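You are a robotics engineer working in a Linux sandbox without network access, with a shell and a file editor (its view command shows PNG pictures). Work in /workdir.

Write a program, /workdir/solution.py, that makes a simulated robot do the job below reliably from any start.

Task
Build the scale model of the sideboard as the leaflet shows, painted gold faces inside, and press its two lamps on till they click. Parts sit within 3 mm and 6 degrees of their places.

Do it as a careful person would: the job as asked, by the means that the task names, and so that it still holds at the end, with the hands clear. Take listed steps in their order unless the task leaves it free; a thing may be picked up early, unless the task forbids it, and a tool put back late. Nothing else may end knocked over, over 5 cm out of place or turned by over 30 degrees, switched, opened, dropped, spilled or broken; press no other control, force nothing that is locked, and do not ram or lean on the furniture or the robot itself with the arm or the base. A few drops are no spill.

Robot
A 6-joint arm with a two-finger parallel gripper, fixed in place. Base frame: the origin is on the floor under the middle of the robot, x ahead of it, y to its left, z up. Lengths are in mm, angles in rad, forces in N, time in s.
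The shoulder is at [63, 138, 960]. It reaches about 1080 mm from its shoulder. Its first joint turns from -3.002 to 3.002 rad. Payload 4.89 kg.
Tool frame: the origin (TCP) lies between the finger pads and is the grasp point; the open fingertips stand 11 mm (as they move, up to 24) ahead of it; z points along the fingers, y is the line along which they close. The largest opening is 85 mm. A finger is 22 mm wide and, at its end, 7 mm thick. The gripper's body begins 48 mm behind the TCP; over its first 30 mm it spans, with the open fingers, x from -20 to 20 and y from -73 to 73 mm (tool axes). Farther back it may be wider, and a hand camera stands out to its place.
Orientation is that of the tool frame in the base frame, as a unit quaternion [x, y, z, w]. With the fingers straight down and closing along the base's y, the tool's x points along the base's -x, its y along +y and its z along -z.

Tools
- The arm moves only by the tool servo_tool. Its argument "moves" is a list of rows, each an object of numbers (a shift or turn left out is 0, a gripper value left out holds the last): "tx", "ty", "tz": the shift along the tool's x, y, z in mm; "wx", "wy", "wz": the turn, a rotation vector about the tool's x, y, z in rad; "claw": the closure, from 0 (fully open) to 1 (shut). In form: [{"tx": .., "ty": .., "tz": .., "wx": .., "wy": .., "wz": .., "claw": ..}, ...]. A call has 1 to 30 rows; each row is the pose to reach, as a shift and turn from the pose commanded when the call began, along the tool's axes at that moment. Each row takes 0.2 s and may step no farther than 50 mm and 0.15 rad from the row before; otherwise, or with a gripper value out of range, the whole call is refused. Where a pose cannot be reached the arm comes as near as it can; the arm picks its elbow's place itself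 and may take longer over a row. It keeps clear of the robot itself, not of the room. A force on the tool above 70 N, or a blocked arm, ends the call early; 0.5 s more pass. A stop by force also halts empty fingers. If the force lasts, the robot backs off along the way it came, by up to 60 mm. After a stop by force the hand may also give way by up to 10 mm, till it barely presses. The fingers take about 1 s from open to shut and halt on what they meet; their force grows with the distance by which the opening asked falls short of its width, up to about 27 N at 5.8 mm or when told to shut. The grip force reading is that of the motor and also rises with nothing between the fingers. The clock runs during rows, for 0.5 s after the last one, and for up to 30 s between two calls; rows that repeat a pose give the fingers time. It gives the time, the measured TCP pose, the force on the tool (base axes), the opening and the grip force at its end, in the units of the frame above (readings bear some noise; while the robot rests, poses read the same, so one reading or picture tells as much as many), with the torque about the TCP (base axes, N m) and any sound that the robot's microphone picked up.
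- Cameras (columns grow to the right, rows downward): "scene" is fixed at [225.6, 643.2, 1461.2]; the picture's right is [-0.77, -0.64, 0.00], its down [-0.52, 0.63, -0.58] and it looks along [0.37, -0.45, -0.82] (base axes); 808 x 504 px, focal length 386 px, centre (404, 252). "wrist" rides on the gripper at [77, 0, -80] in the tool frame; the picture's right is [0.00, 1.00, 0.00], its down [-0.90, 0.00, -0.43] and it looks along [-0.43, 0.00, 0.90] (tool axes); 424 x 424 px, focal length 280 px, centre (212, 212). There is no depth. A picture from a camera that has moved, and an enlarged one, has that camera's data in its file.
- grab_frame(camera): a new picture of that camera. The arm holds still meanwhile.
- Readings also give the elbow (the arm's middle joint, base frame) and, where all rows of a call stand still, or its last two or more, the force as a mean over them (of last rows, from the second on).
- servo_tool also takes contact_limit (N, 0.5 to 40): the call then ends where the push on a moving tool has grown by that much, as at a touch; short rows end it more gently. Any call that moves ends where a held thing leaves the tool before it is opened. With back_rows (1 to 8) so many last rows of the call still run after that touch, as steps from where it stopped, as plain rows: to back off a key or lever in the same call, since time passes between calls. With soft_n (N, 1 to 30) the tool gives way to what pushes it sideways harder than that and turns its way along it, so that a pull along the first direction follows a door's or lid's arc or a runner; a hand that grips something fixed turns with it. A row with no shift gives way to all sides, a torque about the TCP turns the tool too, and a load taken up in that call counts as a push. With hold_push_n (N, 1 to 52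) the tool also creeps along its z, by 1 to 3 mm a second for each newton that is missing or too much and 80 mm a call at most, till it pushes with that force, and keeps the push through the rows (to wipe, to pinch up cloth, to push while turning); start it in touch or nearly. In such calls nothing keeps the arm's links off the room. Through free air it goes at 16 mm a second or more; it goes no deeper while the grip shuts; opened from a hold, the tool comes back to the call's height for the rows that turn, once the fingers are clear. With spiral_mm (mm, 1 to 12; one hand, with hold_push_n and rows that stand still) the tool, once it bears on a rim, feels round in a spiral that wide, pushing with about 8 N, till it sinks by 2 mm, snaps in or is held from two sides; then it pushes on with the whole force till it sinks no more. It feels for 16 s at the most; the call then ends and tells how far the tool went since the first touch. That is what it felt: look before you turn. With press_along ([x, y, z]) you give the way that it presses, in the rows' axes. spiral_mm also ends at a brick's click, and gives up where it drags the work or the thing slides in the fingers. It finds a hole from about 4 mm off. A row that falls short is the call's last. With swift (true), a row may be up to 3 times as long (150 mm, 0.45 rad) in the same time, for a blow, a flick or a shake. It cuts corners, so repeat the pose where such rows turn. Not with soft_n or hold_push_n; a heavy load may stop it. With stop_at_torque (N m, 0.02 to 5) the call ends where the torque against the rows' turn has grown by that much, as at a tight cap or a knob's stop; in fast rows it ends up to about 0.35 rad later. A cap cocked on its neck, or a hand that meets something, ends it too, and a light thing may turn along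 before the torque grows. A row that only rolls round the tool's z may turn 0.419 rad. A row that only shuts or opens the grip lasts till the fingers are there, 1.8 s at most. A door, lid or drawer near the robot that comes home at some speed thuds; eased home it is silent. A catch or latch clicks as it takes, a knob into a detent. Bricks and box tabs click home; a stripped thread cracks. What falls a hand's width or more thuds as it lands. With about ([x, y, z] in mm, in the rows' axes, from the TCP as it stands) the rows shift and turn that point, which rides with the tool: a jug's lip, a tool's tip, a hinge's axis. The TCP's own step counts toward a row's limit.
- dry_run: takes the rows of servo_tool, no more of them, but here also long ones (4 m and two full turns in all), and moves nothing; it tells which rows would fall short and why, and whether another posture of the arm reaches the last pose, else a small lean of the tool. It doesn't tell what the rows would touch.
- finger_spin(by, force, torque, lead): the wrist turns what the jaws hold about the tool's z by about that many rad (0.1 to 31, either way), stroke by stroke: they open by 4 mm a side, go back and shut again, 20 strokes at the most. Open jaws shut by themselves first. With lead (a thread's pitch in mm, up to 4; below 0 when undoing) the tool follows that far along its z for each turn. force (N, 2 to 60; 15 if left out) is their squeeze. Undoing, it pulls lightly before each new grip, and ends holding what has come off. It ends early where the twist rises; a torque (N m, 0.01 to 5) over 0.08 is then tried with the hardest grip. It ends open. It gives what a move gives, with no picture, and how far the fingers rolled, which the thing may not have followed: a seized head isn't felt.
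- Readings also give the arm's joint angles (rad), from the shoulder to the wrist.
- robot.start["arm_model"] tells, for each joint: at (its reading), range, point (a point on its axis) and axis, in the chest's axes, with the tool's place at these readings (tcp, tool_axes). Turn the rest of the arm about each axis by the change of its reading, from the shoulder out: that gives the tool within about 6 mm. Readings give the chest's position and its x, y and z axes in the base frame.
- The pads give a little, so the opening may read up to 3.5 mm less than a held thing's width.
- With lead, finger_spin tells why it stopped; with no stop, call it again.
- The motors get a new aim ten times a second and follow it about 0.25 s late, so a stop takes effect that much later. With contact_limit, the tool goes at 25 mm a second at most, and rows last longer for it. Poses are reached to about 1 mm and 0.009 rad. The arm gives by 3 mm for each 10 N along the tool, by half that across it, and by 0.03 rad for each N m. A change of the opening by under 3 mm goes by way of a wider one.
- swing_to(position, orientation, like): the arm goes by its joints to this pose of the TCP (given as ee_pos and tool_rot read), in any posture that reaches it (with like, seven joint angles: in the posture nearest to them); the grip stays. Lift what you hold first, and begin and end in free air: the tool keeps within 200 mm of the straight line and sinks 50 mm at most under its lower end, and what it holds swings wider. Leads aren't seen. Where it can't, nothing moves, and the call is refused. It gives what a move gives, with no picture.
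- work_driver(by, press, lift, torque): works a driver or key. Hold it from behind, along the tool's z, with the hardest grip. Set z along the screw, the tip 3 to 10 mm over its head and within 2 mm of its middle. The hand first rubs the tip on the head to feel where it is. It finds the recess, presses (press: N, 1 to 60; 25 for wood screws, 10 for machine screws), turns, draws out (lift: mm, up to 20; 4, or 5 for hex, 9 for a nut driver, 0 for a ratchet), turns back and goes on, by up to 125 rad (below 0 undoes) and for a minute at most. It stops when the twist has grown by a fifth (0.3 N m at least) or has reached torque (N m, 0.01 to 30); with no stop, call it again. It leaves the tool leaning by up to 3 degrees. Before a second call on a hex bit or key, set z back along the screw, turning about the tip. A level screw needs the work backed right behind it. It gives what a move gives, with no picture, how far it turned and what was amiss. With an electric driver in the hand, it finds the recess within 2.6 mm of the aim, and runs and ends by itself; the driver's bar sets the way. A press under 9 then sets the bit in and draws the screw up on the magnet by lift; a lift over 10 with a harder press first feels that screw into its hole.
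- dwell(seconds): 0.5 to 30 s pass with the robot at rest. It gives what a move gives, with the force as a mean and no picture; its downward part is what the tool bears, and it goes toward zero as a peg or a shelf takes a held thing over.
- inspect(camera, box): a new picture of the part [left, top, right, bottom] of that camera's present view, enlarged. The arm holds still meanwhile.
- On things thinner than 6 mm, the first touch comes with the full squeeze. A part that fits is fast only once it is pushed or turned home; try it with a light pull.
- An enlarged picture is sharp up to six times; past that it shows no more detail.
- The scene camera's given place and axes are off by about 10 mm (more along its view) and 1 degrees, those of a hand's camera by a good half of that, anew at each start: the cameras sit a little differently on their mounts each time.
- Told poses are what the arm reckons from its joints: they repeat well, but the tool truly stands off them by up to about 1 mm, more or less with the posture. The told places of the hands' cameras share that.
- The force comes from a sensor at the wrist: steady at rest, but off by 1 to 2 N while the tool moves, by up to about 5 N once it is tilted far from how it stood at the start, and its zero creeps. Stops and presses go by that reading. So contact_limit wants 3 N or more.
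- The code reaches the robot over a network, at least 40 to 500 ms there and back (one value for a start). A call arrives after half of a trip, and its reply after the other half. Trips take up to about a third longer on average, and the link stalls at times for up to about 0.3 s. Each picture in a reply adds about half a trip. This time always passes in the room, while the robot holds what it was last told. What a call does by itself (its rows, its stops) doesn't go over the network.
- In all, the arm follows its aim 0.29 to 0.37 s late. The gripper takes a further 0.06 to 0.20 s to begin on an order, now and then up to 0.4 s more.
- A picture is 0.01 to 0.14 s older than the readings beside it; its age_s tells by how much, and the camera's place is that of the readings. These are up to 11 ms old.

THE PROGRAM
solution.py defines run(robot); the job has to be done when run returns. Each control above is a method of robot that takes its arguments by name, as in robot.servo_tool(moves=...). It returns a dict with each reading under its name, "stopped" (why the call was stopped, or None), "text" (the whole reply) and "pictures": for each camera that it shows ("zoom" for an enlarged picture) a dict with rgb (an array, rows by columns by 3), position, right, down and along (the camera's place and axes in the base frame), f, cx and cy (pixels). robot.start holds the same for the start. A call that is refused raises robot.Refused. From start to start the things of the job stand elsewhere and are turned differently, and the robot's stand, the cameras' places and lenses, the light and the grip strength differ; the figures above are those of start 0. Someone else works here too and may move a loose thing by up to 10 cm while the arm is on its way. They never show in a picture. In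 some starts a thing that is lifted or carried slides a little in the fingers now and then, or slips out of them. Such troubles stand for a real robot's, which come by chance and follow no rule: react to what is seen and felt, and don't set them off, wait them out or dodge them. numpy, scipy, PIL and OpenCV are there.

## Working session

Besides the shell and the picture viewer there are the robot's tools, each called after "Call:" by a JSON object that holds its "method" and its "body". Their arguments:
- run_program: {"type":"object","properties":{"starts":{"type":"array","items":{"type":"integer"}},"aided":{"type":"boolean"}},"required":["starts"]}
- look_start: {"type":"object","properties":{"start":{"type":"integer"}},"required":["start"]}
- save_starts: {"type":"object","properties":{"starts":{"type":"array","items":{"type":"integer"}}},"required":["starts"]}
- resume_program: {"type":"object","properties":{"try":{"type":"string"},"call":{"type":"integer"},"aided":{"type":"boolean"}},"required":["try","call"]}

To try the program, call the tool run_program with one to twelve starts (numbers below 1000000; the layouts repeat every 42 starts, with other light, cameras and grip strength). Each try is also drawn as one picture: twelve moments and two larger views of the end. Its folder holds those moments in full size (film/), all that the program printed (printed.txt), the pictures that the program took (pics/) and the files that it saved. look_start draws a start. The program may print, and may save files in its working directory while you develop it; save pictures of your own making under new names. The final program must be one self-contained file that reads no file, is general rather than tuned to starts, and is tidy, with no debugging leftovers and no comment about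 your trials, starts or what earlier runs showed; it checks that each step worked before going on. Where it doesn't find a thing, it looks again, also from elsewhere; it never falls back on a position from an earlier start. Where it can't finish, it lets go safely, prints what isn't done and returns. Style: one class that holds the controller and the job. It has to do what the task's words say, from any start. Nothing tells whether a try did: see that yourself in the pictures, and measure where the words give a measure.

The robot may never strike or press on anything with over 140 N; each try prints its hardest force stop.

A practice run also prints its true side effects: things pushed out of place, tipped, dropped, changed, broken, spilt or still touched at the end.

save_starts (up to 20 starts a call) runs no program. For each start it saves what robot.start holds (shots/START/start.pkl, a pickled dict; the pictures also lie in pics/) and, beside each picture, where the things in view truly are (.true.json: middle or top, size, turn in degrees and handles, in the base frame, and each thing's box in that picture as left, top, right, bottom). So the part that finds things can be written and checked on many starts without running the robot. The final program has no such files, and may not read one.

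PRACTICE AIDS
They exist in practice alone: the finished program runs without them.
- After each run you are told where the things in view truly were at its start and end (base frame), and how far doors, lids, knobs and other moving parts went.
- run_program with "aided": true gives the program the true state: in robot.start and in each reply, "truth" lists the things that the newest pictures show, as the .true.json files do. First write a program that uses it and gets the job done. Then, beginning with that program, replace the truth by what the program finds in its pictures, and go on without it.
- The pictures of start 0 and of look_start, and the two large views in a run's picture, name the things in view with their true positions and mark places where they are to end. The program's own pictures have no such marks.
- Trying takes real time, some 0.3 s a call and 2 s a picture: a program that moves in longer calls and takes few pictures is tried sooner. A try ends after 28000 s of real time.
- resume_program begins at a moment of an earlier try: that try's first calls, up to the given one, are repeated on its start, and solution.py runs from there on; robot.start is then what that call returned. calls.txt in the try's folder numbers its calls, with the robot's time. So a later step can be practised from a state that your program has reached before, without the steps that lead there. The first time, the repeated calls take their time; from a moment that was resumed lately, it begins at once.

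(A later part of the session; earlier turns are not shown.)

```bash
cd /workdir; cat src/e_survey.py src/f_find.py
```

```text
    # ------------------------------------------------------------------ the first look round

    def calibrate(self, views):
        """Finds how the hand camera really sits on its mount, from views of the base."""
        start, corners = self.base.pose, np.array(LINES["base"])[:, 0]
        sights = []
        for view in views:
            self.base.pose = start
            if self.fit([self.base], [view], (20, 20, 20, 1.5, 1.5, 2), tries=4000) > 0.6:
                sights.append((view, self.project(view, self.eye(view), apply(self.base.pose, corners))))
        if len(sights) < 4:
            raise Trouble("the base is not seen clearly enough")

        def misses(values):
            self.base.pose = start @ shift(*values[:3]) @ turn(Z, values[3])
            self.mount_error = from_twist(values[4:] / [1, 1, 1, 200, 200, 200])
            return np.ravel([self.project(view, self.eye(view), apply(self.base.pose, corners)) - pixels
                             for view, pixels in sights])

        misses(least_squares(misses, np.zeros(10), loss="soft_l1").x)
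        score = self.fit([self.base], views, (3, 3, 3, 0.01, 0.01, 1), tries=0, mount_spread=(3, 3, 3, 1, 1, 1))
        self.bench.pose = shift(z=self.base.pose[2, 3])
        return score

    @staticmethod
    def lookalikes(kind, pose):
        """A pose and those others that could be mistaken for it."""
        if kind not in PANELS:
            return [pose]
        turns = [np.eye(4)] + [turn(Z, 180)] * (kind != "divider")
        if pose[2, 2] < 0.9:
            turns += [flip @ turn(Y, 180) for flip in turns]
        return [pose @ shift(z=PANEL_HEIGHT / 2) @ flip @ shift(z=-PANEL_HEIGHT / 2) for flip in turns]

    def identify(self, thing, views, spread, guesses):
        """Fits a thing from each guess, keeps the best and returns its score for edges and paint together."""
        best, best_pose = 0.0, thing.pose
        for thing.pose in guesses:
            score = self.fit([thing], views, spread) * (0.5 + 0.5 * self.likeness(thing, views))
            if score > best:
                best, best_pose = score, thing.pose
        thing.pose = best_pose
        return best

    def patch_guesses(self, thing, views, grid):
        """The poses that patches of a thing's paint suggest for it, all over the grid."""
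        known = [other for other in self.others(thing, self.bench) if other.kind not in RACKS or thing.kind in RACKS]
        guesses = []
        for paint, length, breadth, height, pose in PATCHES[thing.kind]:
            plan = self.plan_view(views, paint, grid, height, known)
            for patch in self.match_patch(plan, grid, length, breadth, 3):
                if patch[:3, 1] @ self.outward(patch[:3, 3]) < 0:
                    patch = patch @ turn(Z, 180)
                guesses += [shift(z=self.bench.pose[2, 3] + height) @ patch @ turn(Z, yaw) @ pose
                            for yaw in ((0, 180) if thing.kind in PANELS else (0,))]
        return guesses

    def search(self, thing, views, grid, spread):
        return self.identify(thing, views, spread, self.patch_guesses(thing, views, grid))

    def find_leaflet(self, views, grid):
        """The leaflet's foot is the long straight side that the largest patch of paper turns to the robot."""
        paper = (self.plan_view(views, "paper", grid, 5, [self.base]) > 0.6).astype(np.uint8)
        _, labels, stats, _ = cv2.connectedComponentsWithStats(cv2.morphologyEx(paper, cv2.MORPH_CLOSE, np.ones((7, 7))))
        if len(stats) < 2:
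            return
        patch = labels == 1 + np.argmax(stats[1:, cv2.CC_STAT_AREA])
        points = np.column_stack([grid[0][patch], grid[1][patch], np.full(patch.sum(), self.bench.pose[2, 3])])
        feet = []
        for yaw in range(-45, 46, 2):
            axes = frame(np.zeros(3), np.cross(self.outward(points.mean(0)), Z), Z) @ turn(Z, yaw)
            x, y, z = apply(inv(axes), points).T
            front = np.percentile(y, 0.5)
            foot = x[y < front + 30]
            feet.append((len(foot), [axes @ shift(middle, front, z[0]) for middle in (foot.min() + 210, foot.max() - 210)]))
        guesses = [pose for _, poses in sorted(feet, key=lambda foot: -foot[0])[:3] for pose in poses]
        self.identify(self.add("leaflet", guesses[0]), views, (30, 20, 1, 1, 0.5, 5), guesses)

    def look_down(self, target, heading=None, tilt=10):
        """A wide picture from high above the bench."""
        self.go_to_see(target, 435 / np.cos(np.radians(tilt)), heading, tilt, floor=320)
        return self.shoot()

    def find_base(self):
        """Finds the base from high above: first where the fixed camera suggests, then all along the bench."""
        scene = self.make_view(self.robot.start["pictures"]["scene"], "scene")
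        grid = self.grid_round(SHOULDER + 200 * X, 900, 5)
        paint, length, breadth, height, _ = PATCHES["base"][0]
        hints = self.match_patch(self.plan_view([scene], paint, grid, height), grid, length, breadth, 2)
        places = [hint[:3, 3] for hint in hints] + [apply(turn(Z, yaw), 700 * X) for yaw in (0, 30, 60, -30, 90, -60)]
        base = SimpleNamespace(kind="base", pose=np.eye(4))
        for place in places:
            place = np.r_[place[:2], BENCH_HEIGHT]
            try:
                view = self.look_down(place)
            except Trouble:
                continue
            if self.search(base, [view], self.grid_round(place, 330, 4), (15, 15, 15, 0.01, 0.01, 4)) > 0.7:
                self.base = self.add("base", base.pose)
                return view
        raise Trouble("the base is not to be seen")

    def survey(self):
        """Finds the base, calibrates the hand camera on it and maps the rest of the bench."""
        self.bench.pose = shift(z=BENCH_HEIGHT - 20)
        self.set_width(OPEN)
        views = [self.find_base()]
        origin, close = self.base.pose, []
        for swing, tilt in ((0, 8), (85, 28), (85, -2), (0, 45), (-85, -2), (-85, 28)):
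            self.go_to_see(self.middle(self.base), 260, apply(turn(Z, swing), origin[:3, 1]), tilt, self.base, floor=170)
            close.append(self.shoot())
        self.calibrate(close)
        self.built = [self.base]
        origin = self.base.pose
        for x, y, tilt in ((280, -20, 10), (280, 220, 32), (0, 220, 32), (-320, 220, 32), (-320, -20, 10)):
            views.append(self.look_down(apply(origin, [x, y, 0]), origin[:3, 1], tilt))
        self.white["wrist"] = np.median([view.grey[:2] for view in views if self.colours(view) is not None], axis=0)
        grid = self.grid_round(origin[:3, 3], 580, 4)
        self.find_leaflet(views, grid)
        for kind in RACKS:
            if self.search(self.add(kind, np.eye(4)), views, grid, (12, 12, 1, 0.1, 0.1, 5)) < 0.45:
                self.things.pop()
        for rack in self.of_kind(*RACK_SLOTS):
            self.read_rack(rack)
        for kind in ("shelf", "top", "lamp", "divider", "end panel", "back panel") + DOORS:
            while len(self.of_kind(kind)) < sum(step == kind for step, _ in STEPS):
                part = self.add(kind, origin)
                score = self.search(part, views, grid, ANY_WAY if kind in PANELS else (10, 10, 1.5, 1, 1, 7))
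                part.sure, part.lost = score > 0.55 and kind not in PANELS, score < 0.15
        bare = np.nan_to_num(self.plan_view(views, "bare", grid, 0)).astype(np.float32)
        free = cv2.blur(bare, (27, 27))[::8, ::8] > 0.96
        self.bare_spots = [np.array([x, y, origin[2, 3]]) for x, y in zip(*(g[::8, ::8][free] for g in grid))]

    def read_rack(self, rack):
        """Finds which panels stand in a rack's slots, and which way round."""
        kinds, places = RACK_SLOTS[rack.kind]
        views = []
        for swing in (-55, 55) if rack.kind == "end rack" else (0,):
            self.go_to_see(self.middle(rack) + 35 * Z, 250, apply(turn(Z, swing), self.base.pose[:3, 1]), 45, rack)
            views.append(self.shoot())
        slots = [rack.pose @ shift(x, y, RACK) @ turn(Z, yaw) for x, y, yaw in places]
        panels = [self.add(kinds[0], slot) for slot in slots]
        readings = [{None: (0.35, slot)} for slot in slots]
        for part, slot, reading in zip(panels, slots, readings):
            for part.kind in sorted(set(kinds) - {None}):
                score = self.identify(part, views, (5, 3, 0.3, 0.3, 0.3, 2), self.lookalikes(part.kind, slot))
                reading[part.kind] = score, part.pose
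        order = max(itertools.permutations(kinds), key=lambda row: sum(r[kind][0] for r, kind in zip(readings, row)))
        for part, kind, reading in zip(panels, order, readings):
            part.kind = kind if reading[kind][0] > 0.35 else None
            part.pose, part.sure = reading[part.kind][1], True
            self.slots.append((rack, part.pose))
        self.things = [thing for thing in self.things if thing.kind]

    # ------------------------------------------------------------------ finding a part again

    def study(self, part):
        """Looks closely from two sides at where a part is thought to be; tells whether it is there."""
        views, target = [], self.middle(part)
        distance = 170 + SHAPES[part.kind][0][1][0]
        tilt = 45 if part.kind in PANELS and abs(part.pose[2, 1]) < 0.5 else 25
        for swing in (-50, 50):
            self.go_to_see(target, distance, apply(turn(Z, swing), self.base.pose[:3, 1]), tilt, part)
            views.append(self.without_known_edges(self.shoot(self.around(part, 25)), part))
        part.sure = self.identify(part, views, ANY_WAY, self.lookalikes(part.kind, part.pose)) > 0.4
        if part.kind == "shelf" and part.pose[2, 2] < 0:
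            part.pose = part.pose @ shift(z=5) @ turn(X, 180)
        if part.kind == "lamp" and part.pose[2, 2] < 0.9:
            part.pose = frame(part.pose[:3, 3], Z, part.pose[:3, 2])
        return part.sure

    def without_known_edges(self, view, part):
        """Damps a view's edges where the hand or things other than the part explain them."""
        known = np.zeros(self.edge_maps(view, 0).shape, np.uint8)
        for thing in self.others(part, self.bench):
            _, pixels, normals = self.seen_edges(view, thing)
            columns, rows = np.round(pixels).astype(int).T
            for neighbour in (-1, 0, 1):
                known[rows, columns, (self.direction_bin(normals) + neighbour) % 12] = 1
        known = cv2.dilate(known, np.ones((5, 5))) | self.cover(view, self.hand_in_view(view))[..., None]
        view.edges = {0: view.edges[0] * np.where(known, np.float32(0.25), np.float32(1))}
        return view

    def settled_poses(self, part, place, count=60000):
        """Random turns and places of a part's middle at which it would come to rest on the known things."""
        cell, origin = 2.0, place[:2] - 320
        relief = np.full((320, 320), self.bench.pose[2, 3], np.float32)
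        tops = list(itertools.starmap(corners_of, self.boxes_of(self.others(part, self.bench))))
        for corners in sorted(tops, key=lambda corners: corners[:, 2].max()):
            cells = ((corners[:, :2] - origin) / cell).astype(np.int32)
            cv2.fillConvexPoly(relief, cv2.convexHull(cells), corners[:, 2].max())
        centre, half = SHAPES[part.kind][0][0][:3, 3], SHAPES[part.kind][0][1]
        points = np.vstack([self.random.permutation(self.skin(SHAPES[part.kind], 10))[:50] - centre,
                            corners_of(np.eye(4), half)]).astype(np.float32)
        turns = Rotation.from_quat(self.random.normal(size=(count, 4))).as_matrix()
        places = place[:2] + self.random.uniform(-150, 150, (count, 2))
        cells, heights = ((places - origin) / cell).astype(np.float32), np.full(count, np.inf)
        for scatter in np.geomspace(0.8, 0.02, 24):
            tried = Rotation.from_rotvec(self.random.normal(0, scatter, (count, 3)) * [1, 1, 0]).as_matrix() @ turns
            x, y, z = (tried[:, axis].astype(np.float32) @ points.T for axis in range(3))
            rest = (relief[(y / cell + cells[:, 1:]).astype(int), (x / cell + cells[:, :1]).astype(int)] - z).max(1)
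            lower = rest < heights
            turns[lower], heights[lower] = tried[lower], rest[lower]
        return turns, np.column_stack([places, heights])

    def edge_guesses(self, part, views, place, count=14):
        """The resting poses round a place whose edges lie best on those in the views."""
        turns, middles = self.settled_poses(part, place)
        centre = SHAPES[part.kind][0][0][:3, 3]
        points, directions = (rows[::len(rows) // 48] for rows in outline(part.kind))
        edges, paints = np.zeros((2, len(turns)))
        for view in views:
            def pixels_of(point):
                return self.project(view, self.eye(view), turns @ (point - centre) + middles)

            def index_of(pixels):
                return tuple(np.clip(np.round(pixels), 0, len(view.rgb) - 1).astype(int).T[::-1])

            maps, toward = np.sqrt(self.edge_maps(view, 2.8)), unit(self.eye(view)[:3, 3] - middles)
            for point, direction in zip(points, directions):
                here = pixels_of(point)
                edges += maps[(*index_of(here), self.direction_bin((pixels_of(point + direction) - here)[:, ::-1] * [-1, 1]))]
            for paint, normal, spots in PAINTS[part.kind]:
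                picture, facing = self.paint_map(view, paint), np.clip(2 * (turns @ normal * toward).sum(1), 0, 1)
                paints += facing * sum(picture[index_of(pixels_of(spot))] for spot in spots[::3])
        scores = edges * (0.6 + 0.4 * paints / max(paints.max(), 1))
        scores[middles[:, 2] > self.bench.pose[2, 3] + 170] = 0
        guesses = []
        for _ in range(count):
            best = np.argmax(scores)
            guesses.append(frame(middles[best], turns[best, :, 0], turns[best, :, 2]) @ shift(*-centre))
            alike = np.abs(turns[:, :, 2] @ turns[best, :, 2]) > 0.95
            scores[alike & (np.linalg.norm(middles - middles[best], axis=1) < 10)] = 0
        return guesses

    def rummage(self, part, place):
        """Looks from three sides for a part that lies any old how round a place; tells whether it showed."""
        views, place = [], np.r_[place[:2], self.bench.pose[2, 3] + 20]
        part.lost = True
        for swing, tilt in ((-65, 24), (0, -12), (65, 24)):
            self.go_to_see(place, 300, apply(turn(Z, swing), self.outward(place)), tilt, floor=190)
            views.append(self.without_known_edges(self.shoot(), part))
        guesses = self.edge_guesses(part, views, place) + self.patch_guesses(part, views, self.grid_round(place, 200, 4))
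        guesses += [part.taken_from] + [self.base.pose @ step.seat for step in self.steps if step.part is part]
        self.identify(part, views, ANY_WAY, guesses)
        part.lost = self.identify(part, views, ANY_WAY, self.lookalikes(part.kind, part.pose)) < 0.25
        return not part.lost

    def locate(self, part):
        """Finds a part: where it was last seen, then round there, then all over the bench."""
        last = self.middle(part)
        if not part.lost and self.study(part):
            return
        places = [apply(self.base.pose, [x, y, 0]) for x in (-360, -120, 120, 360) for y in (-80, 150)]
        for place in [last] + sorted(places, key=lambda place: np.linalg.norm(place - last)):
            if self.rummage(part, place) and self.study(part):
                return
        part.pose, part.lost = shift(*last), True
        raise Trouble(f"the {part.kind} is not to be found")

    def follow_base(self, view):
        """Lets a sight of the base draw the model's pose towards it; tells whether the base is still there."""
        before = self.base.pose
        shown = len(self.seen_edges(view, self.base)[0])
        score = self.fit([self.base], [view], (4, 4, 0.05, 0.01, 0.01, 1))
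        move = to_twist(inv(before) @ self.base.pose)
        gain = (score > 0.58) * (0.4 if np.linalg.norm(move[:2]) < 1.6 else 0.85)
        self.base.pose, after = before, before @ from_twist(gain * move)
        for thing in self.built:
            thing.pose = after @ inv(before) @ thing.pose
        return score > 0.35 or shown < 80

    def find_model(self):
        """Finds the model again after it has been moved."""
        self.go_to_see(self.middle(self.base), 360, tilt=25, floor=230)
        self.fit(self.built, [self.shoot()], (110, 110, 0.05, 0.01, 0.01, 30), tries=24000)
        self.go_to_see(self.middle(self.base), 260, tilt=25, floor=190)
        if not all(self.follow_base(self.shoot()) for _ in range(2)):
            raise Trouble("the model is not where it was")
```

```bash
cd /workdir; cat src/g_plan.py src/h_hands.py src/i_job.py
```

```text
    # ------------------------------------------------------------------ planning a move

    def room(self, part, pose, hold, entries=()):
        """The least room for the hand that grips a part at this pose, opens there and comes by these entries."""
        tool = pose @ (hold.pose if entries else hold.approach)
        opened = [tool @ shift(z=-STAND_OFF * share) for share in (1, 0.6, 0.3, 0)]
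        shut = [tool, shift(z=35) @ tool] + [pose @ entry @ hold.pose for entry in entries]
        for width in (hold.width, hold.opening):
            points, margins = self.hand_cloud(width)
            if (apply(tool, points)[:, 2] - margins).min() < self.bench.pose[2, 3] + 0.5:
                return -np.inf
        if self.reach_margin(*opened, *shut) < 0:
            return -np.inf
        boxes, least = self.boxes_of(self.others(part, self.bench)), np.inf
        if part.kind == "top" and pose[2, 3] > self.bench.pose[2, 3] + DECK + PANEL_HEIGHT - 4:
            shut = shut[1:]
        for tools, width in ((opened, hold.opening), (shut, hold.width)):
            for probe in tools:
                least = min(least, self.clearance(probe, self.hand_cloud(width), boxes))
                if least < 0.5:
                    return -np.inf
        return least

    def usable_holds(self, part, pose):
        """The holds that can take a part from this pose, each with the room that it has."""
        rooms = [(hold, self.room(part, pose, hold)) for hold in holds(part.kind) if (pose @ hold.approach)[2, 2] < -0.45]
        return [(hold, room) for hold, room in rooms if room > 0]

    def best_move(self, part, usable, targets):
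        """The best pair of a hold and a target, each target being (things, pose from the first, entries)."""
        best, best_worth = None, -np.inf
        for (hold, room), target in itertools.product(usable, targets):
            things, place, entries = target
            pose = things[0].pose @ place
            tool = pose @ hold.pose
            if min(room, 6) - hold.cost <= best_worth or tool[2, 2] > -0.3:
                continue
            strain = (6 * max(0, 0.3 - self.reach_margin(part.pose @ hold.approach, tool))
                      + 0.3 * abs(self.joints_for(tool)[5]))
            if min(room, 6) - hold.cost - strain > best_worth:
                worth = min(room, 6, self.room(part, pose, hold, entries)) - hold.cost - strain
                if worth > best_worth:
                    best, best_worth = (hold, target), worth
        return best

    def stands(self, part):
        """The free slots in which a panel can be stood upright."""
        free = [(rack, slot) for rack, slot in self.slots if part.kind in RACK_SLOTS[rack.kind][0]
                and all(np.linalg.norm(other.pose[:3, 3] - slot[:3, 3]) > 25 for other in self.others(part, rack))]
        return [([rack], inv(rack.pose) @ slot @ turn(Z, spin), [shift(z=TAB + 5)])
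                for rack, slot in free for spin in (0, 180)]

    def perches(self, part):
        return [([self.base], perch, [inv(perch) @ shift(z=12) @ perch]) for perch in PERCHES if part.kind == "back panel"]

    def rests(self, part):
        """Places on the bare bench where a part can be laid down, the roomiest and nearest first."""
        spots, skin = np.array(self.bare_spots), self.skin(SHAPES[part.kind], 6)
        boxes = self.boxes_of(self.others(part, self.bench))
        room = self.distance(spots + 10 * Z, boxes, 90.0)
        order = np.argsort(0.1 * np.linalg.norm(spots - self.middle(part), axis=1) - room)
        sides = [turn(X, 90), turn(X, -90)] if part.kind in PANELS else [np.eye(4)]
        for spot, yaw, side in itertools.product(spots[order[:90:6]], range(0, 360, 30), sides):
            rest = side @ inv(SHAPES[part.kind][0][0])
            pose = shift(*spot - apply(rest, skin)[:, 2].min() * Z) @ turn(Z, yaw) @ rest
            if self.distance(apply(pose, skin), boxes).min() > 20:
                yield [self.bench], inv(self.bench.pose) @ pose, [inv(pose) @ shift(z=12) @ pose]

    def plan(self, part, seat, direct=True):
        """How to get a part to its seat: straight there, or first to a place that allows a better grip."""
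        seats = [(self.built, seat @ turn(Z, spin), ENTRIES[part.kind]) for spin in SPINS.get(part.kind, (0,))]
        usable = [(self.hold, 6)] if self.held else self.usable_holds(part, part.pose)
        steady = [(hold, room) for hold, room in usable if direct and hold.approach is hold.pose]
        onward = self.stands(part) + self.perches(part)
        move = (self.best_move(part, steady, seats) or self.best_move(part, usable, self.stands(part))
                or self.best_move(part, usable, self.perches(part)))
        if move or not usable:
            return move
        moves = filter(None, (self.best_move(part, usable, [target]) for target in self.rests(part)))
        for hold, target in itertools.islice(moves, 24):
            laid = SimpleNamespace(kind=part.kind, pose=self.bench.pose @ target[1])
            with_laid, part.pose = part.pose, laid.pose
            works = self.best_move(part, self.usable_holds(part, part.pose), seats + onward)
            part.pose = with_laid
            if works:
                return hold, target
        return None

    # ------------------------------------------------------------------ taking and placing

    def confirm(self, part, spread):
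        """Measures a part from where the hand stands, and makes sure that it has not been moved."""
        seen_at, view = part.pose, self.shoot(self.around(part, 15))
        if self.fit([part], [view], (spread, spread, 0.05, 0.05, 0.05, 0.7 * spread)) < 0.36:
            part.pose, part.sure = seen_at, False
            raise Trouble(f"the {part.kind} is no longer where it was")

    def take(self, part, hold):
        """Goes over a part, looks whether it is still there, grips it and lifts it."""
        near = hold.approach @ shift(z=-STAND_OFF)
        overs = [shift(z=z) @ part.pose @ near for z in (70, 45, 20, 0)]
        self.travel(next(pose for pose in overs if self.reach_margin(pose) >= 0), hold.opening)
        self.confirm(part, 6)
        part.sure = False
        if self.feel(part.pose @ near, 5):
            raise Trouble(f"something is in the way to the {part.kind}")
        self.confirm(part, 2)
        goal, part.taken_from = part.pose @ hold.approach, part.pose
        self.feel(goal, 5)
        if np.linalg.norm(self.tool[:3, 3] - goal[:3, 3]) < 3.5:
            if hold.approach is not hold.pose:
                self.slide(shift(z=45) @ self.tool, 4, width=0)
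            self.set_width(0)
        if abs(self.width - hold.width) > 3:
            self.let_go(hold)
            raise Trouble(f"the fingers missed the {part.kind}")
        view = self.shoot(self.around(part, 15))
        self.held, self.hold = part, hold
        self.square_grasp(inv(self.tool) @ part.pose if hold.approach is hold.pose else inv(hold.pose))
        self.measure_grasp(view, (2, 0.05, 0.05))
        if any(self.feel(pose, 15) for pose in self.way_up(part)):
            self.let_go(hold)
            raise Trouble(f"the {part.kind} is caught")

    def way_up(self, part):
        """The tool's poses that lift the gripped part, first drawing it out from under whatever hangs over it."""
        boxes, skin = self.boxes_of(self.others(part, self.bench)), apply(part.pose, self.skin(SHAPES[part.kind], 3))
        skin, sky = skin[self.distance(skin, boxes) > 0.5], self.tool[:3, 3] + 1e6 * Z
        asides = [length * apply(turn(Z, yaw) @ frame(np.zeros(3), self.base.pose[:3, 0], Z), X)
                  for length in (8, 20, 35, 55) for yaw in range(0, 360, 45)]
        if self.hidden(sky, skin, boxes, 2.0).any():
            for aside in asides:
                if (not self.hidden(sky, skin + aside, boxes, 0.0).any()
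                        and all(self.distance(skin + share * aside, boxes).min() > 0 for share in (0.25, 0.5, 0.75))):
                    return [shift(*aside + z * Z) @ self.tool for z in (1, 35)]
        return [shift(z=35) @ self.tool]

    def square_grasp(self, grasp):
        """Sets the held part's pose in the tool frame, squarely between the pads."""
        twist = to_twist(grasp @ self.hold.pose) * [1, 0, 1, 0, 1, 0]
        if self.held.kind == "lamp":
            axis = inv(self.hold.pose)[:3, 2], grasp[:3, 2]
            twist[4] = np.arctan2(np.cross(*axis)[1], axis[0] @ axis[1])
            twist[:3] = (grasp[:3, 3] - apply(from_twist(twist * [0, 0, 0, 0, 1, 0]), inv(self.hold.pose)[:3, 3])) * [1, 0, 1]
        self.grasp = from_twist(twist) @ inv(self.hold.pose)
        self.set_tool(self.tool)

    def measure_grasp(self, view, slack):
        """Fits the held part, which may have slid across and along the upright and turned between the pads."""
        about = frame(self.tool[:3, 3], np.cross(self.tool[:3, 1], Z), np.cross(np.cross(self.tool[:3, 1], Z), self.tool[:3, 1]))
        score = self.fit([self.held], [view], (slack[0], 0.3, slack[1], 0.05, slack[2], 0.05), about, 3200)
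        self.square_grasp(inv(self.tool) @ self.held.pose)
        return score

    def watch_grasp(self, slip):
        """Looks how the held part sits now. A panel seen edge on shows little but how far it slid down."""
        edge_on = self.held.kind in PANELS and self.hold.width < 10
        view = self.shoot(self.around(self.held, 15))
        self.measure_grasp(view, (0.05, slip, 0.05) if edge_on else (slip, slip, 1.5 * slip))

    def aim(self, pose):
        """Brings the held part to a pose as exactly as the arm can; tells whether the way was free."""
        for _ in range(3):
            if self.feel(pose @ inv(self.grasp), 5):
                return False
            self.watch_grasp(9)
            if (np.abs((inv(pose) @ self.held.pose)[:3, 3]) < [0.6, 0.6, 2]).all():
                break
        return True

    def let_go(self, hold):
        self.held = None
        self.set_width(hold.opening)
        self.feel(self.tool @ shift(z=-STAND_OFF), 12)

    def push_down(self, force, poses=None, **options):
        self.send(poses or [self.tool] * 6, hold_push_n=force, press_along=list(map(float, -self.tool[2, :3])), **options)

    def push_home(self, part, goal, hole):
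        """Lowers the held part to its goal; on the rim of a hole it feels round. Tells whether it is in."""
        def height():
            return part.pose[2, 3] - goal[2, 3]

        clicks, lamp = self.clicks, hole and part.kind == "lamp"
        self.feel(shift(z=-height() - (3 if lamp else 0.5)) @ self.tool, 6)
        if hole and self.clicks == clicks and height() > {"top": 7, "lamp": 4}.get(part.kind, 3):
            self.push_down(10, spiral_mm=3.5)
        if lamp and self.clicks == clicks:
            self.push_down(18)
            self.watch_grasp(9)
        return self.clicks > clicks or -5 < height() < (4 if lamp else 7)

    def put(self, part, target):
        """Carries the held part to a target, feels it in and lets go."""
        things, place, entries = target
        for _ in range(2):
            self.travel(shift(z=30) @ things[0].pose @ place @ entries[0] @ inv(self.grasp))
            self.watch_grasp(14)
            if things[0] is not self.base or self.follow_base(self.shoot()):
                break
            self.find_model()
        hole = part.kind != "shelf" and things[0] is not self.bench and place[2, 2] > 0.9
        for aside in ((0, 0), (1, 0), (-1, 0), (0, -1)):
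            goal = things[0].pose @ place @ shift(*aside)
            if not self.aim(goal @ entries[0]):
                raise Trouble(f"something is in the way of the {part.kind}")
            path = [self.tool]
            for entry in entries[1:]:
                path.append(goal @ entry @ inv(self.grasp))
                if not self.aim(goal @ entry) if entry is entries[-1] else self.feel(path[-1], 6):
                    break
            else:
                if self.push_home(part, goal, hole):
                    return self.let_go(self.hold)
            for pose in reversed(path):
                self.feel(pose, 15)
        raise Trouble(f"the {part.kind} does not go in")

    def touch_top(self, part, way=np.zeros(3)):
        """Sets the shut fingertips on a part's middle, turned so that they have room to go along a way."""
        skin = apply(part.pose, self.skin(SHAPES[part.kind], 3))
        point = self.middle(part)
        point[2] = skin[np.linalg.norm(skin[:, :2] - point[:2], axis=1) < 12, 2].max()
        boxes = self.boxes_of(self.others(part))
        tools = [frame(point, apply(turn(Z, yaw), self.outward(point)), -Z) @ turn(Y, lean) @ shift(z=-finger_tip(0))
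                 for lean in (0, 15, -15) for yaw in range(0, 360, 45)]
        room, tool = max(((min(4, *(self.clearance(shift(*share * way) @ tool, self.hand_cloud(0), boxes) for share in (0, 1))), tool)
                          for tool in tools if self.reach_margin(tool, shift(z=40) @ tool, shift(*way) @ tool) > 0),
                         key=lambda pair: pair[0], default=(0, None))
        if room < 0.5:
            raise Trouble(f"the fingers cannot get at the {part.kind}")
        part.sure = False
        self.travel(shift(z=40) @ tool, 0)
        self.feel(shift(z=-10) @ self.tool @ inv(self.tool) @ tool, 4)

    def press(self, part):
        """Presses on a part that stands over its place but is not home."""
        self.touch_top(part)
        self.push_down(35 if part.kind == "lamp" else 10)
        self.feel(shift(z=30) @ self.tool, 15)

    def drag(self, part):
        """Slides a part that cannot be gripped where it lies, under the fingertips, to where there is more room."""
        boxes = self.boxes_of(self.others(part, self.bench))
        skin, best, best_room = apply(part.pose, self.skin(SHAPES[part.kind], 5)) + 2.5 * Z, np.zeros(3), -np.inf
        for yaw, length in itertools.product(range(0, 360, 15), range(15, 76, 15)):
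            way = length * apply(turn(Z, yaw), X)
            gaps = [self.distance(skin + share * way, boxes, 30.0) for share in (0, 0.2, 0.4, 0.6, 0.8, 1)]
            room = gaps[-1].mean() + self.random.uniform(0, 1) - 0.03 * length
            if np.min(gaps) > min(gaps[0].min(), 1) - 1 and room > best_room and self.on_bench(self.middle(part) + way):
                best, best_room = way, room
        self.touch_top(part, best)
        self.push_down(5, [self.tool] * 3 + self.between(self.tool, shift(*best) @ self.tool, 5))
        part.pose = shift(*best) @ part.pose
        self.feel(shift(z=30) @ self.tool, 15)

    def on_bench(self, point):
        """Whether a point is over bare bench or among the kit, well away from the bench's edge."""
        safe = np.array(self.bare_spots + [thing.pose[:3, 3] for thing in self.of_kind("base", *RACKS)])[:, :2]
        return cv2.pointPolygonTest(cv2.convexHull(safe.astype(np.float32)), tuple(map(float, point[:2])), True) > -10

    # ------------------------------------------------------------------ the job

    def misfit(self, part, seat):
        """How far a part is from its seat: sideways and upward in mm, and turned in degrees."""
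        offset = inv(self.base.pose @ seat) @ part.pose
        turns = [np.linalg.norm(to_twist(turn(Z, spin) @ offset)[3:]) for spin in SPINS.get(part.kind, (0,))]
        angle = np.arccos(min(offset[2, 2], 1)) if part.kind == "lamp" else min(turns)
        middle = apply(offset, SHAPES[part.kind][0][0][:3, 3]) - SHAPES[part.kind][0][0][:3, 3]
        return np.linalg.norm(middle[:2]), middle[2], np.degrees(angle)

    def sits(self, step):
        aside, up, angle = self.misfit(step.part, step.seat)
        return aside < (4 if step.kind in ("top", "lamp") else 2.6) and -4 < up < 2 and angle < 4.5

    def check(self, step):
        """Looks at a part on the model; tells whether it sits in its place, the right way round."""
        part = step.part
        heading = apply(turn(Z, 55 * (part.kind in ("divider", "end panel"))), self.base.pose[:3, 1])
        self.go_to_see(self.middle(part), 170 + SHAPES[part.kind][0][1][0], heading, 42, part)
        view = self.shoot(self.around(part, 25))
        if not self.follow_base(view):
            self.find_model()
            return False
        part.pose = self.base.pose @ step.seat
        score = self.fit([part], [view], (1.5, 1.5, 8, 3, 3, 2), tries=3200)
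        return score > 0.4 and self.sits(step) and (part.kind != "end panel" or self.likeness(part, [view]) > 0.2)

    def tick_off(self, step):
        """Counts a step as done, unless it is a lamp that has neither clicked nor been pressed hard."""
        step.done = step.kind != "lamp" or self.clicks > step.clicks or step.presses >= 2
        step.part.sure = True
        if step.done:
            self.built.append(step.part)

    def review(self, *kinds):
        """Looks again at the parts of these kinds on the model, and reopens the steps of those out of place."""
        for step in self.steps:
            if step.done and step.kind in kinds and not self.check(step):
                self.built[:] = [thing for thing in self.built if thing is not step.part]
                step.done = step.part.sure = False

    def advance(self, step):
        """Does the next thing that a step needs."""
        if step.part is None:
            loose = [part for part in self.of_kind(step.kind) if all(part is not other.part for other in self.steps)]
            step.part = min(loose, key=lambda part: np.linalg.norm((part.pose - self.base.pose @ step.seat)[:3, 3]))
            step.clicks = self.clicks
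        part = step.part
        if not self.held and not part.sure:
            fell = part.lost
            self.locate(part)
            if self.sits(step):
                self.tick_off(step)
            if fell and step.kind not in ("shelf", "top", "lamp") and self.misfit(part, step.seat)[0] < 200:
                self.review("shelf")
            return
        aside, up, angle = self.misfit(part, step.seat)
        if not self.held and aside < 4 and up < 8 and angle < 6 and step.presses < (2 if step.kind == "lamp" else up > 2):
            step.presses += 1
            return self.press(part)
        move = self.plan(part, step.seat, direct=not self.held or step.failures % 2 == 1)
        if move is None:
            return self.set_down() if self.held else self.drag(part)
        hold, target = move
        if not self.held:
            self.take(part, hold)
        self.put(part, target)
        if target[0] is self.built and self.check(step):
            self.tick_off(step)

    def set_down(self):
        """Lowers the held part onto the nearest free spot of the bench, however it is held, and lets go."""
        part, bench = self.held, self.bench.pose[2, 3]
        boxes, cloud = self.boxes_of(self.others(part, self.bench)), self.loaded_cloud(self.hold.opening)
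        lowest = apply(self.tool, cloud[0])[:, 2].min()
        tools = [shift(*(spot - self.middle(part))[:2], bench + 25 - lowest) @ self.tool for spot in self.bare_spots]
        for tool in sorted(tools, key=lambda tool: np.linalg.norm((tool - self.tool)[:3, 3])):
            if self.reach_margin(tool) > 0 and self.clearance(tool, cloud, boxes) > 35:
                self.travel(tool)
                break
        self.feel(shift(z=bench - apply(self.tool, cloud[0])[:, 2].min()) @ self.tool, 5)
        self.let_go(self.hold)
        part.lost = True

    def build(self):
        """Works through the leaflet; a step that goes wrong is taken up from how things then are."""
        while step := next((step for step in self.steps if not step.done), None):
            step.tries += 1
            if step.tries > 24 or step.failures > 8:
                raise Trouble(f"the {step.kind} could not be put in its place")
            try:
                self.advance(step)
            except Trouble as trouble:
                print(f"{trouble}; trying again")
                step.failures += 1
                with contextlib.suppress(Trouble):
                    self.feel(shift(z=30) @ self.tool, 15)

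    def withdraw(self):
        """Puts down what the hand still holds and takes the hand well clear."""
        with contextlib.suppress(Trouble):
            if self.held:
                self.set_down()
        with contextlib.suppress(Trouble):
            if self.base:
                self.go_to_see(apply(self.base.pose, [0, -60, 0]), 420, tilt=20, floor=300)

    def run(self):
        try:
            self.survey()
            self.build()
            print("The sideboard is built.")
        except Trouble as trouble:
            print(f"Stopped: {trouble}. Not done:", ", ".join(step.kind for step in self.steps if not step.done))
        self.withdraw()


def run(robot):
    SideboardBuilder(robot).run()
```

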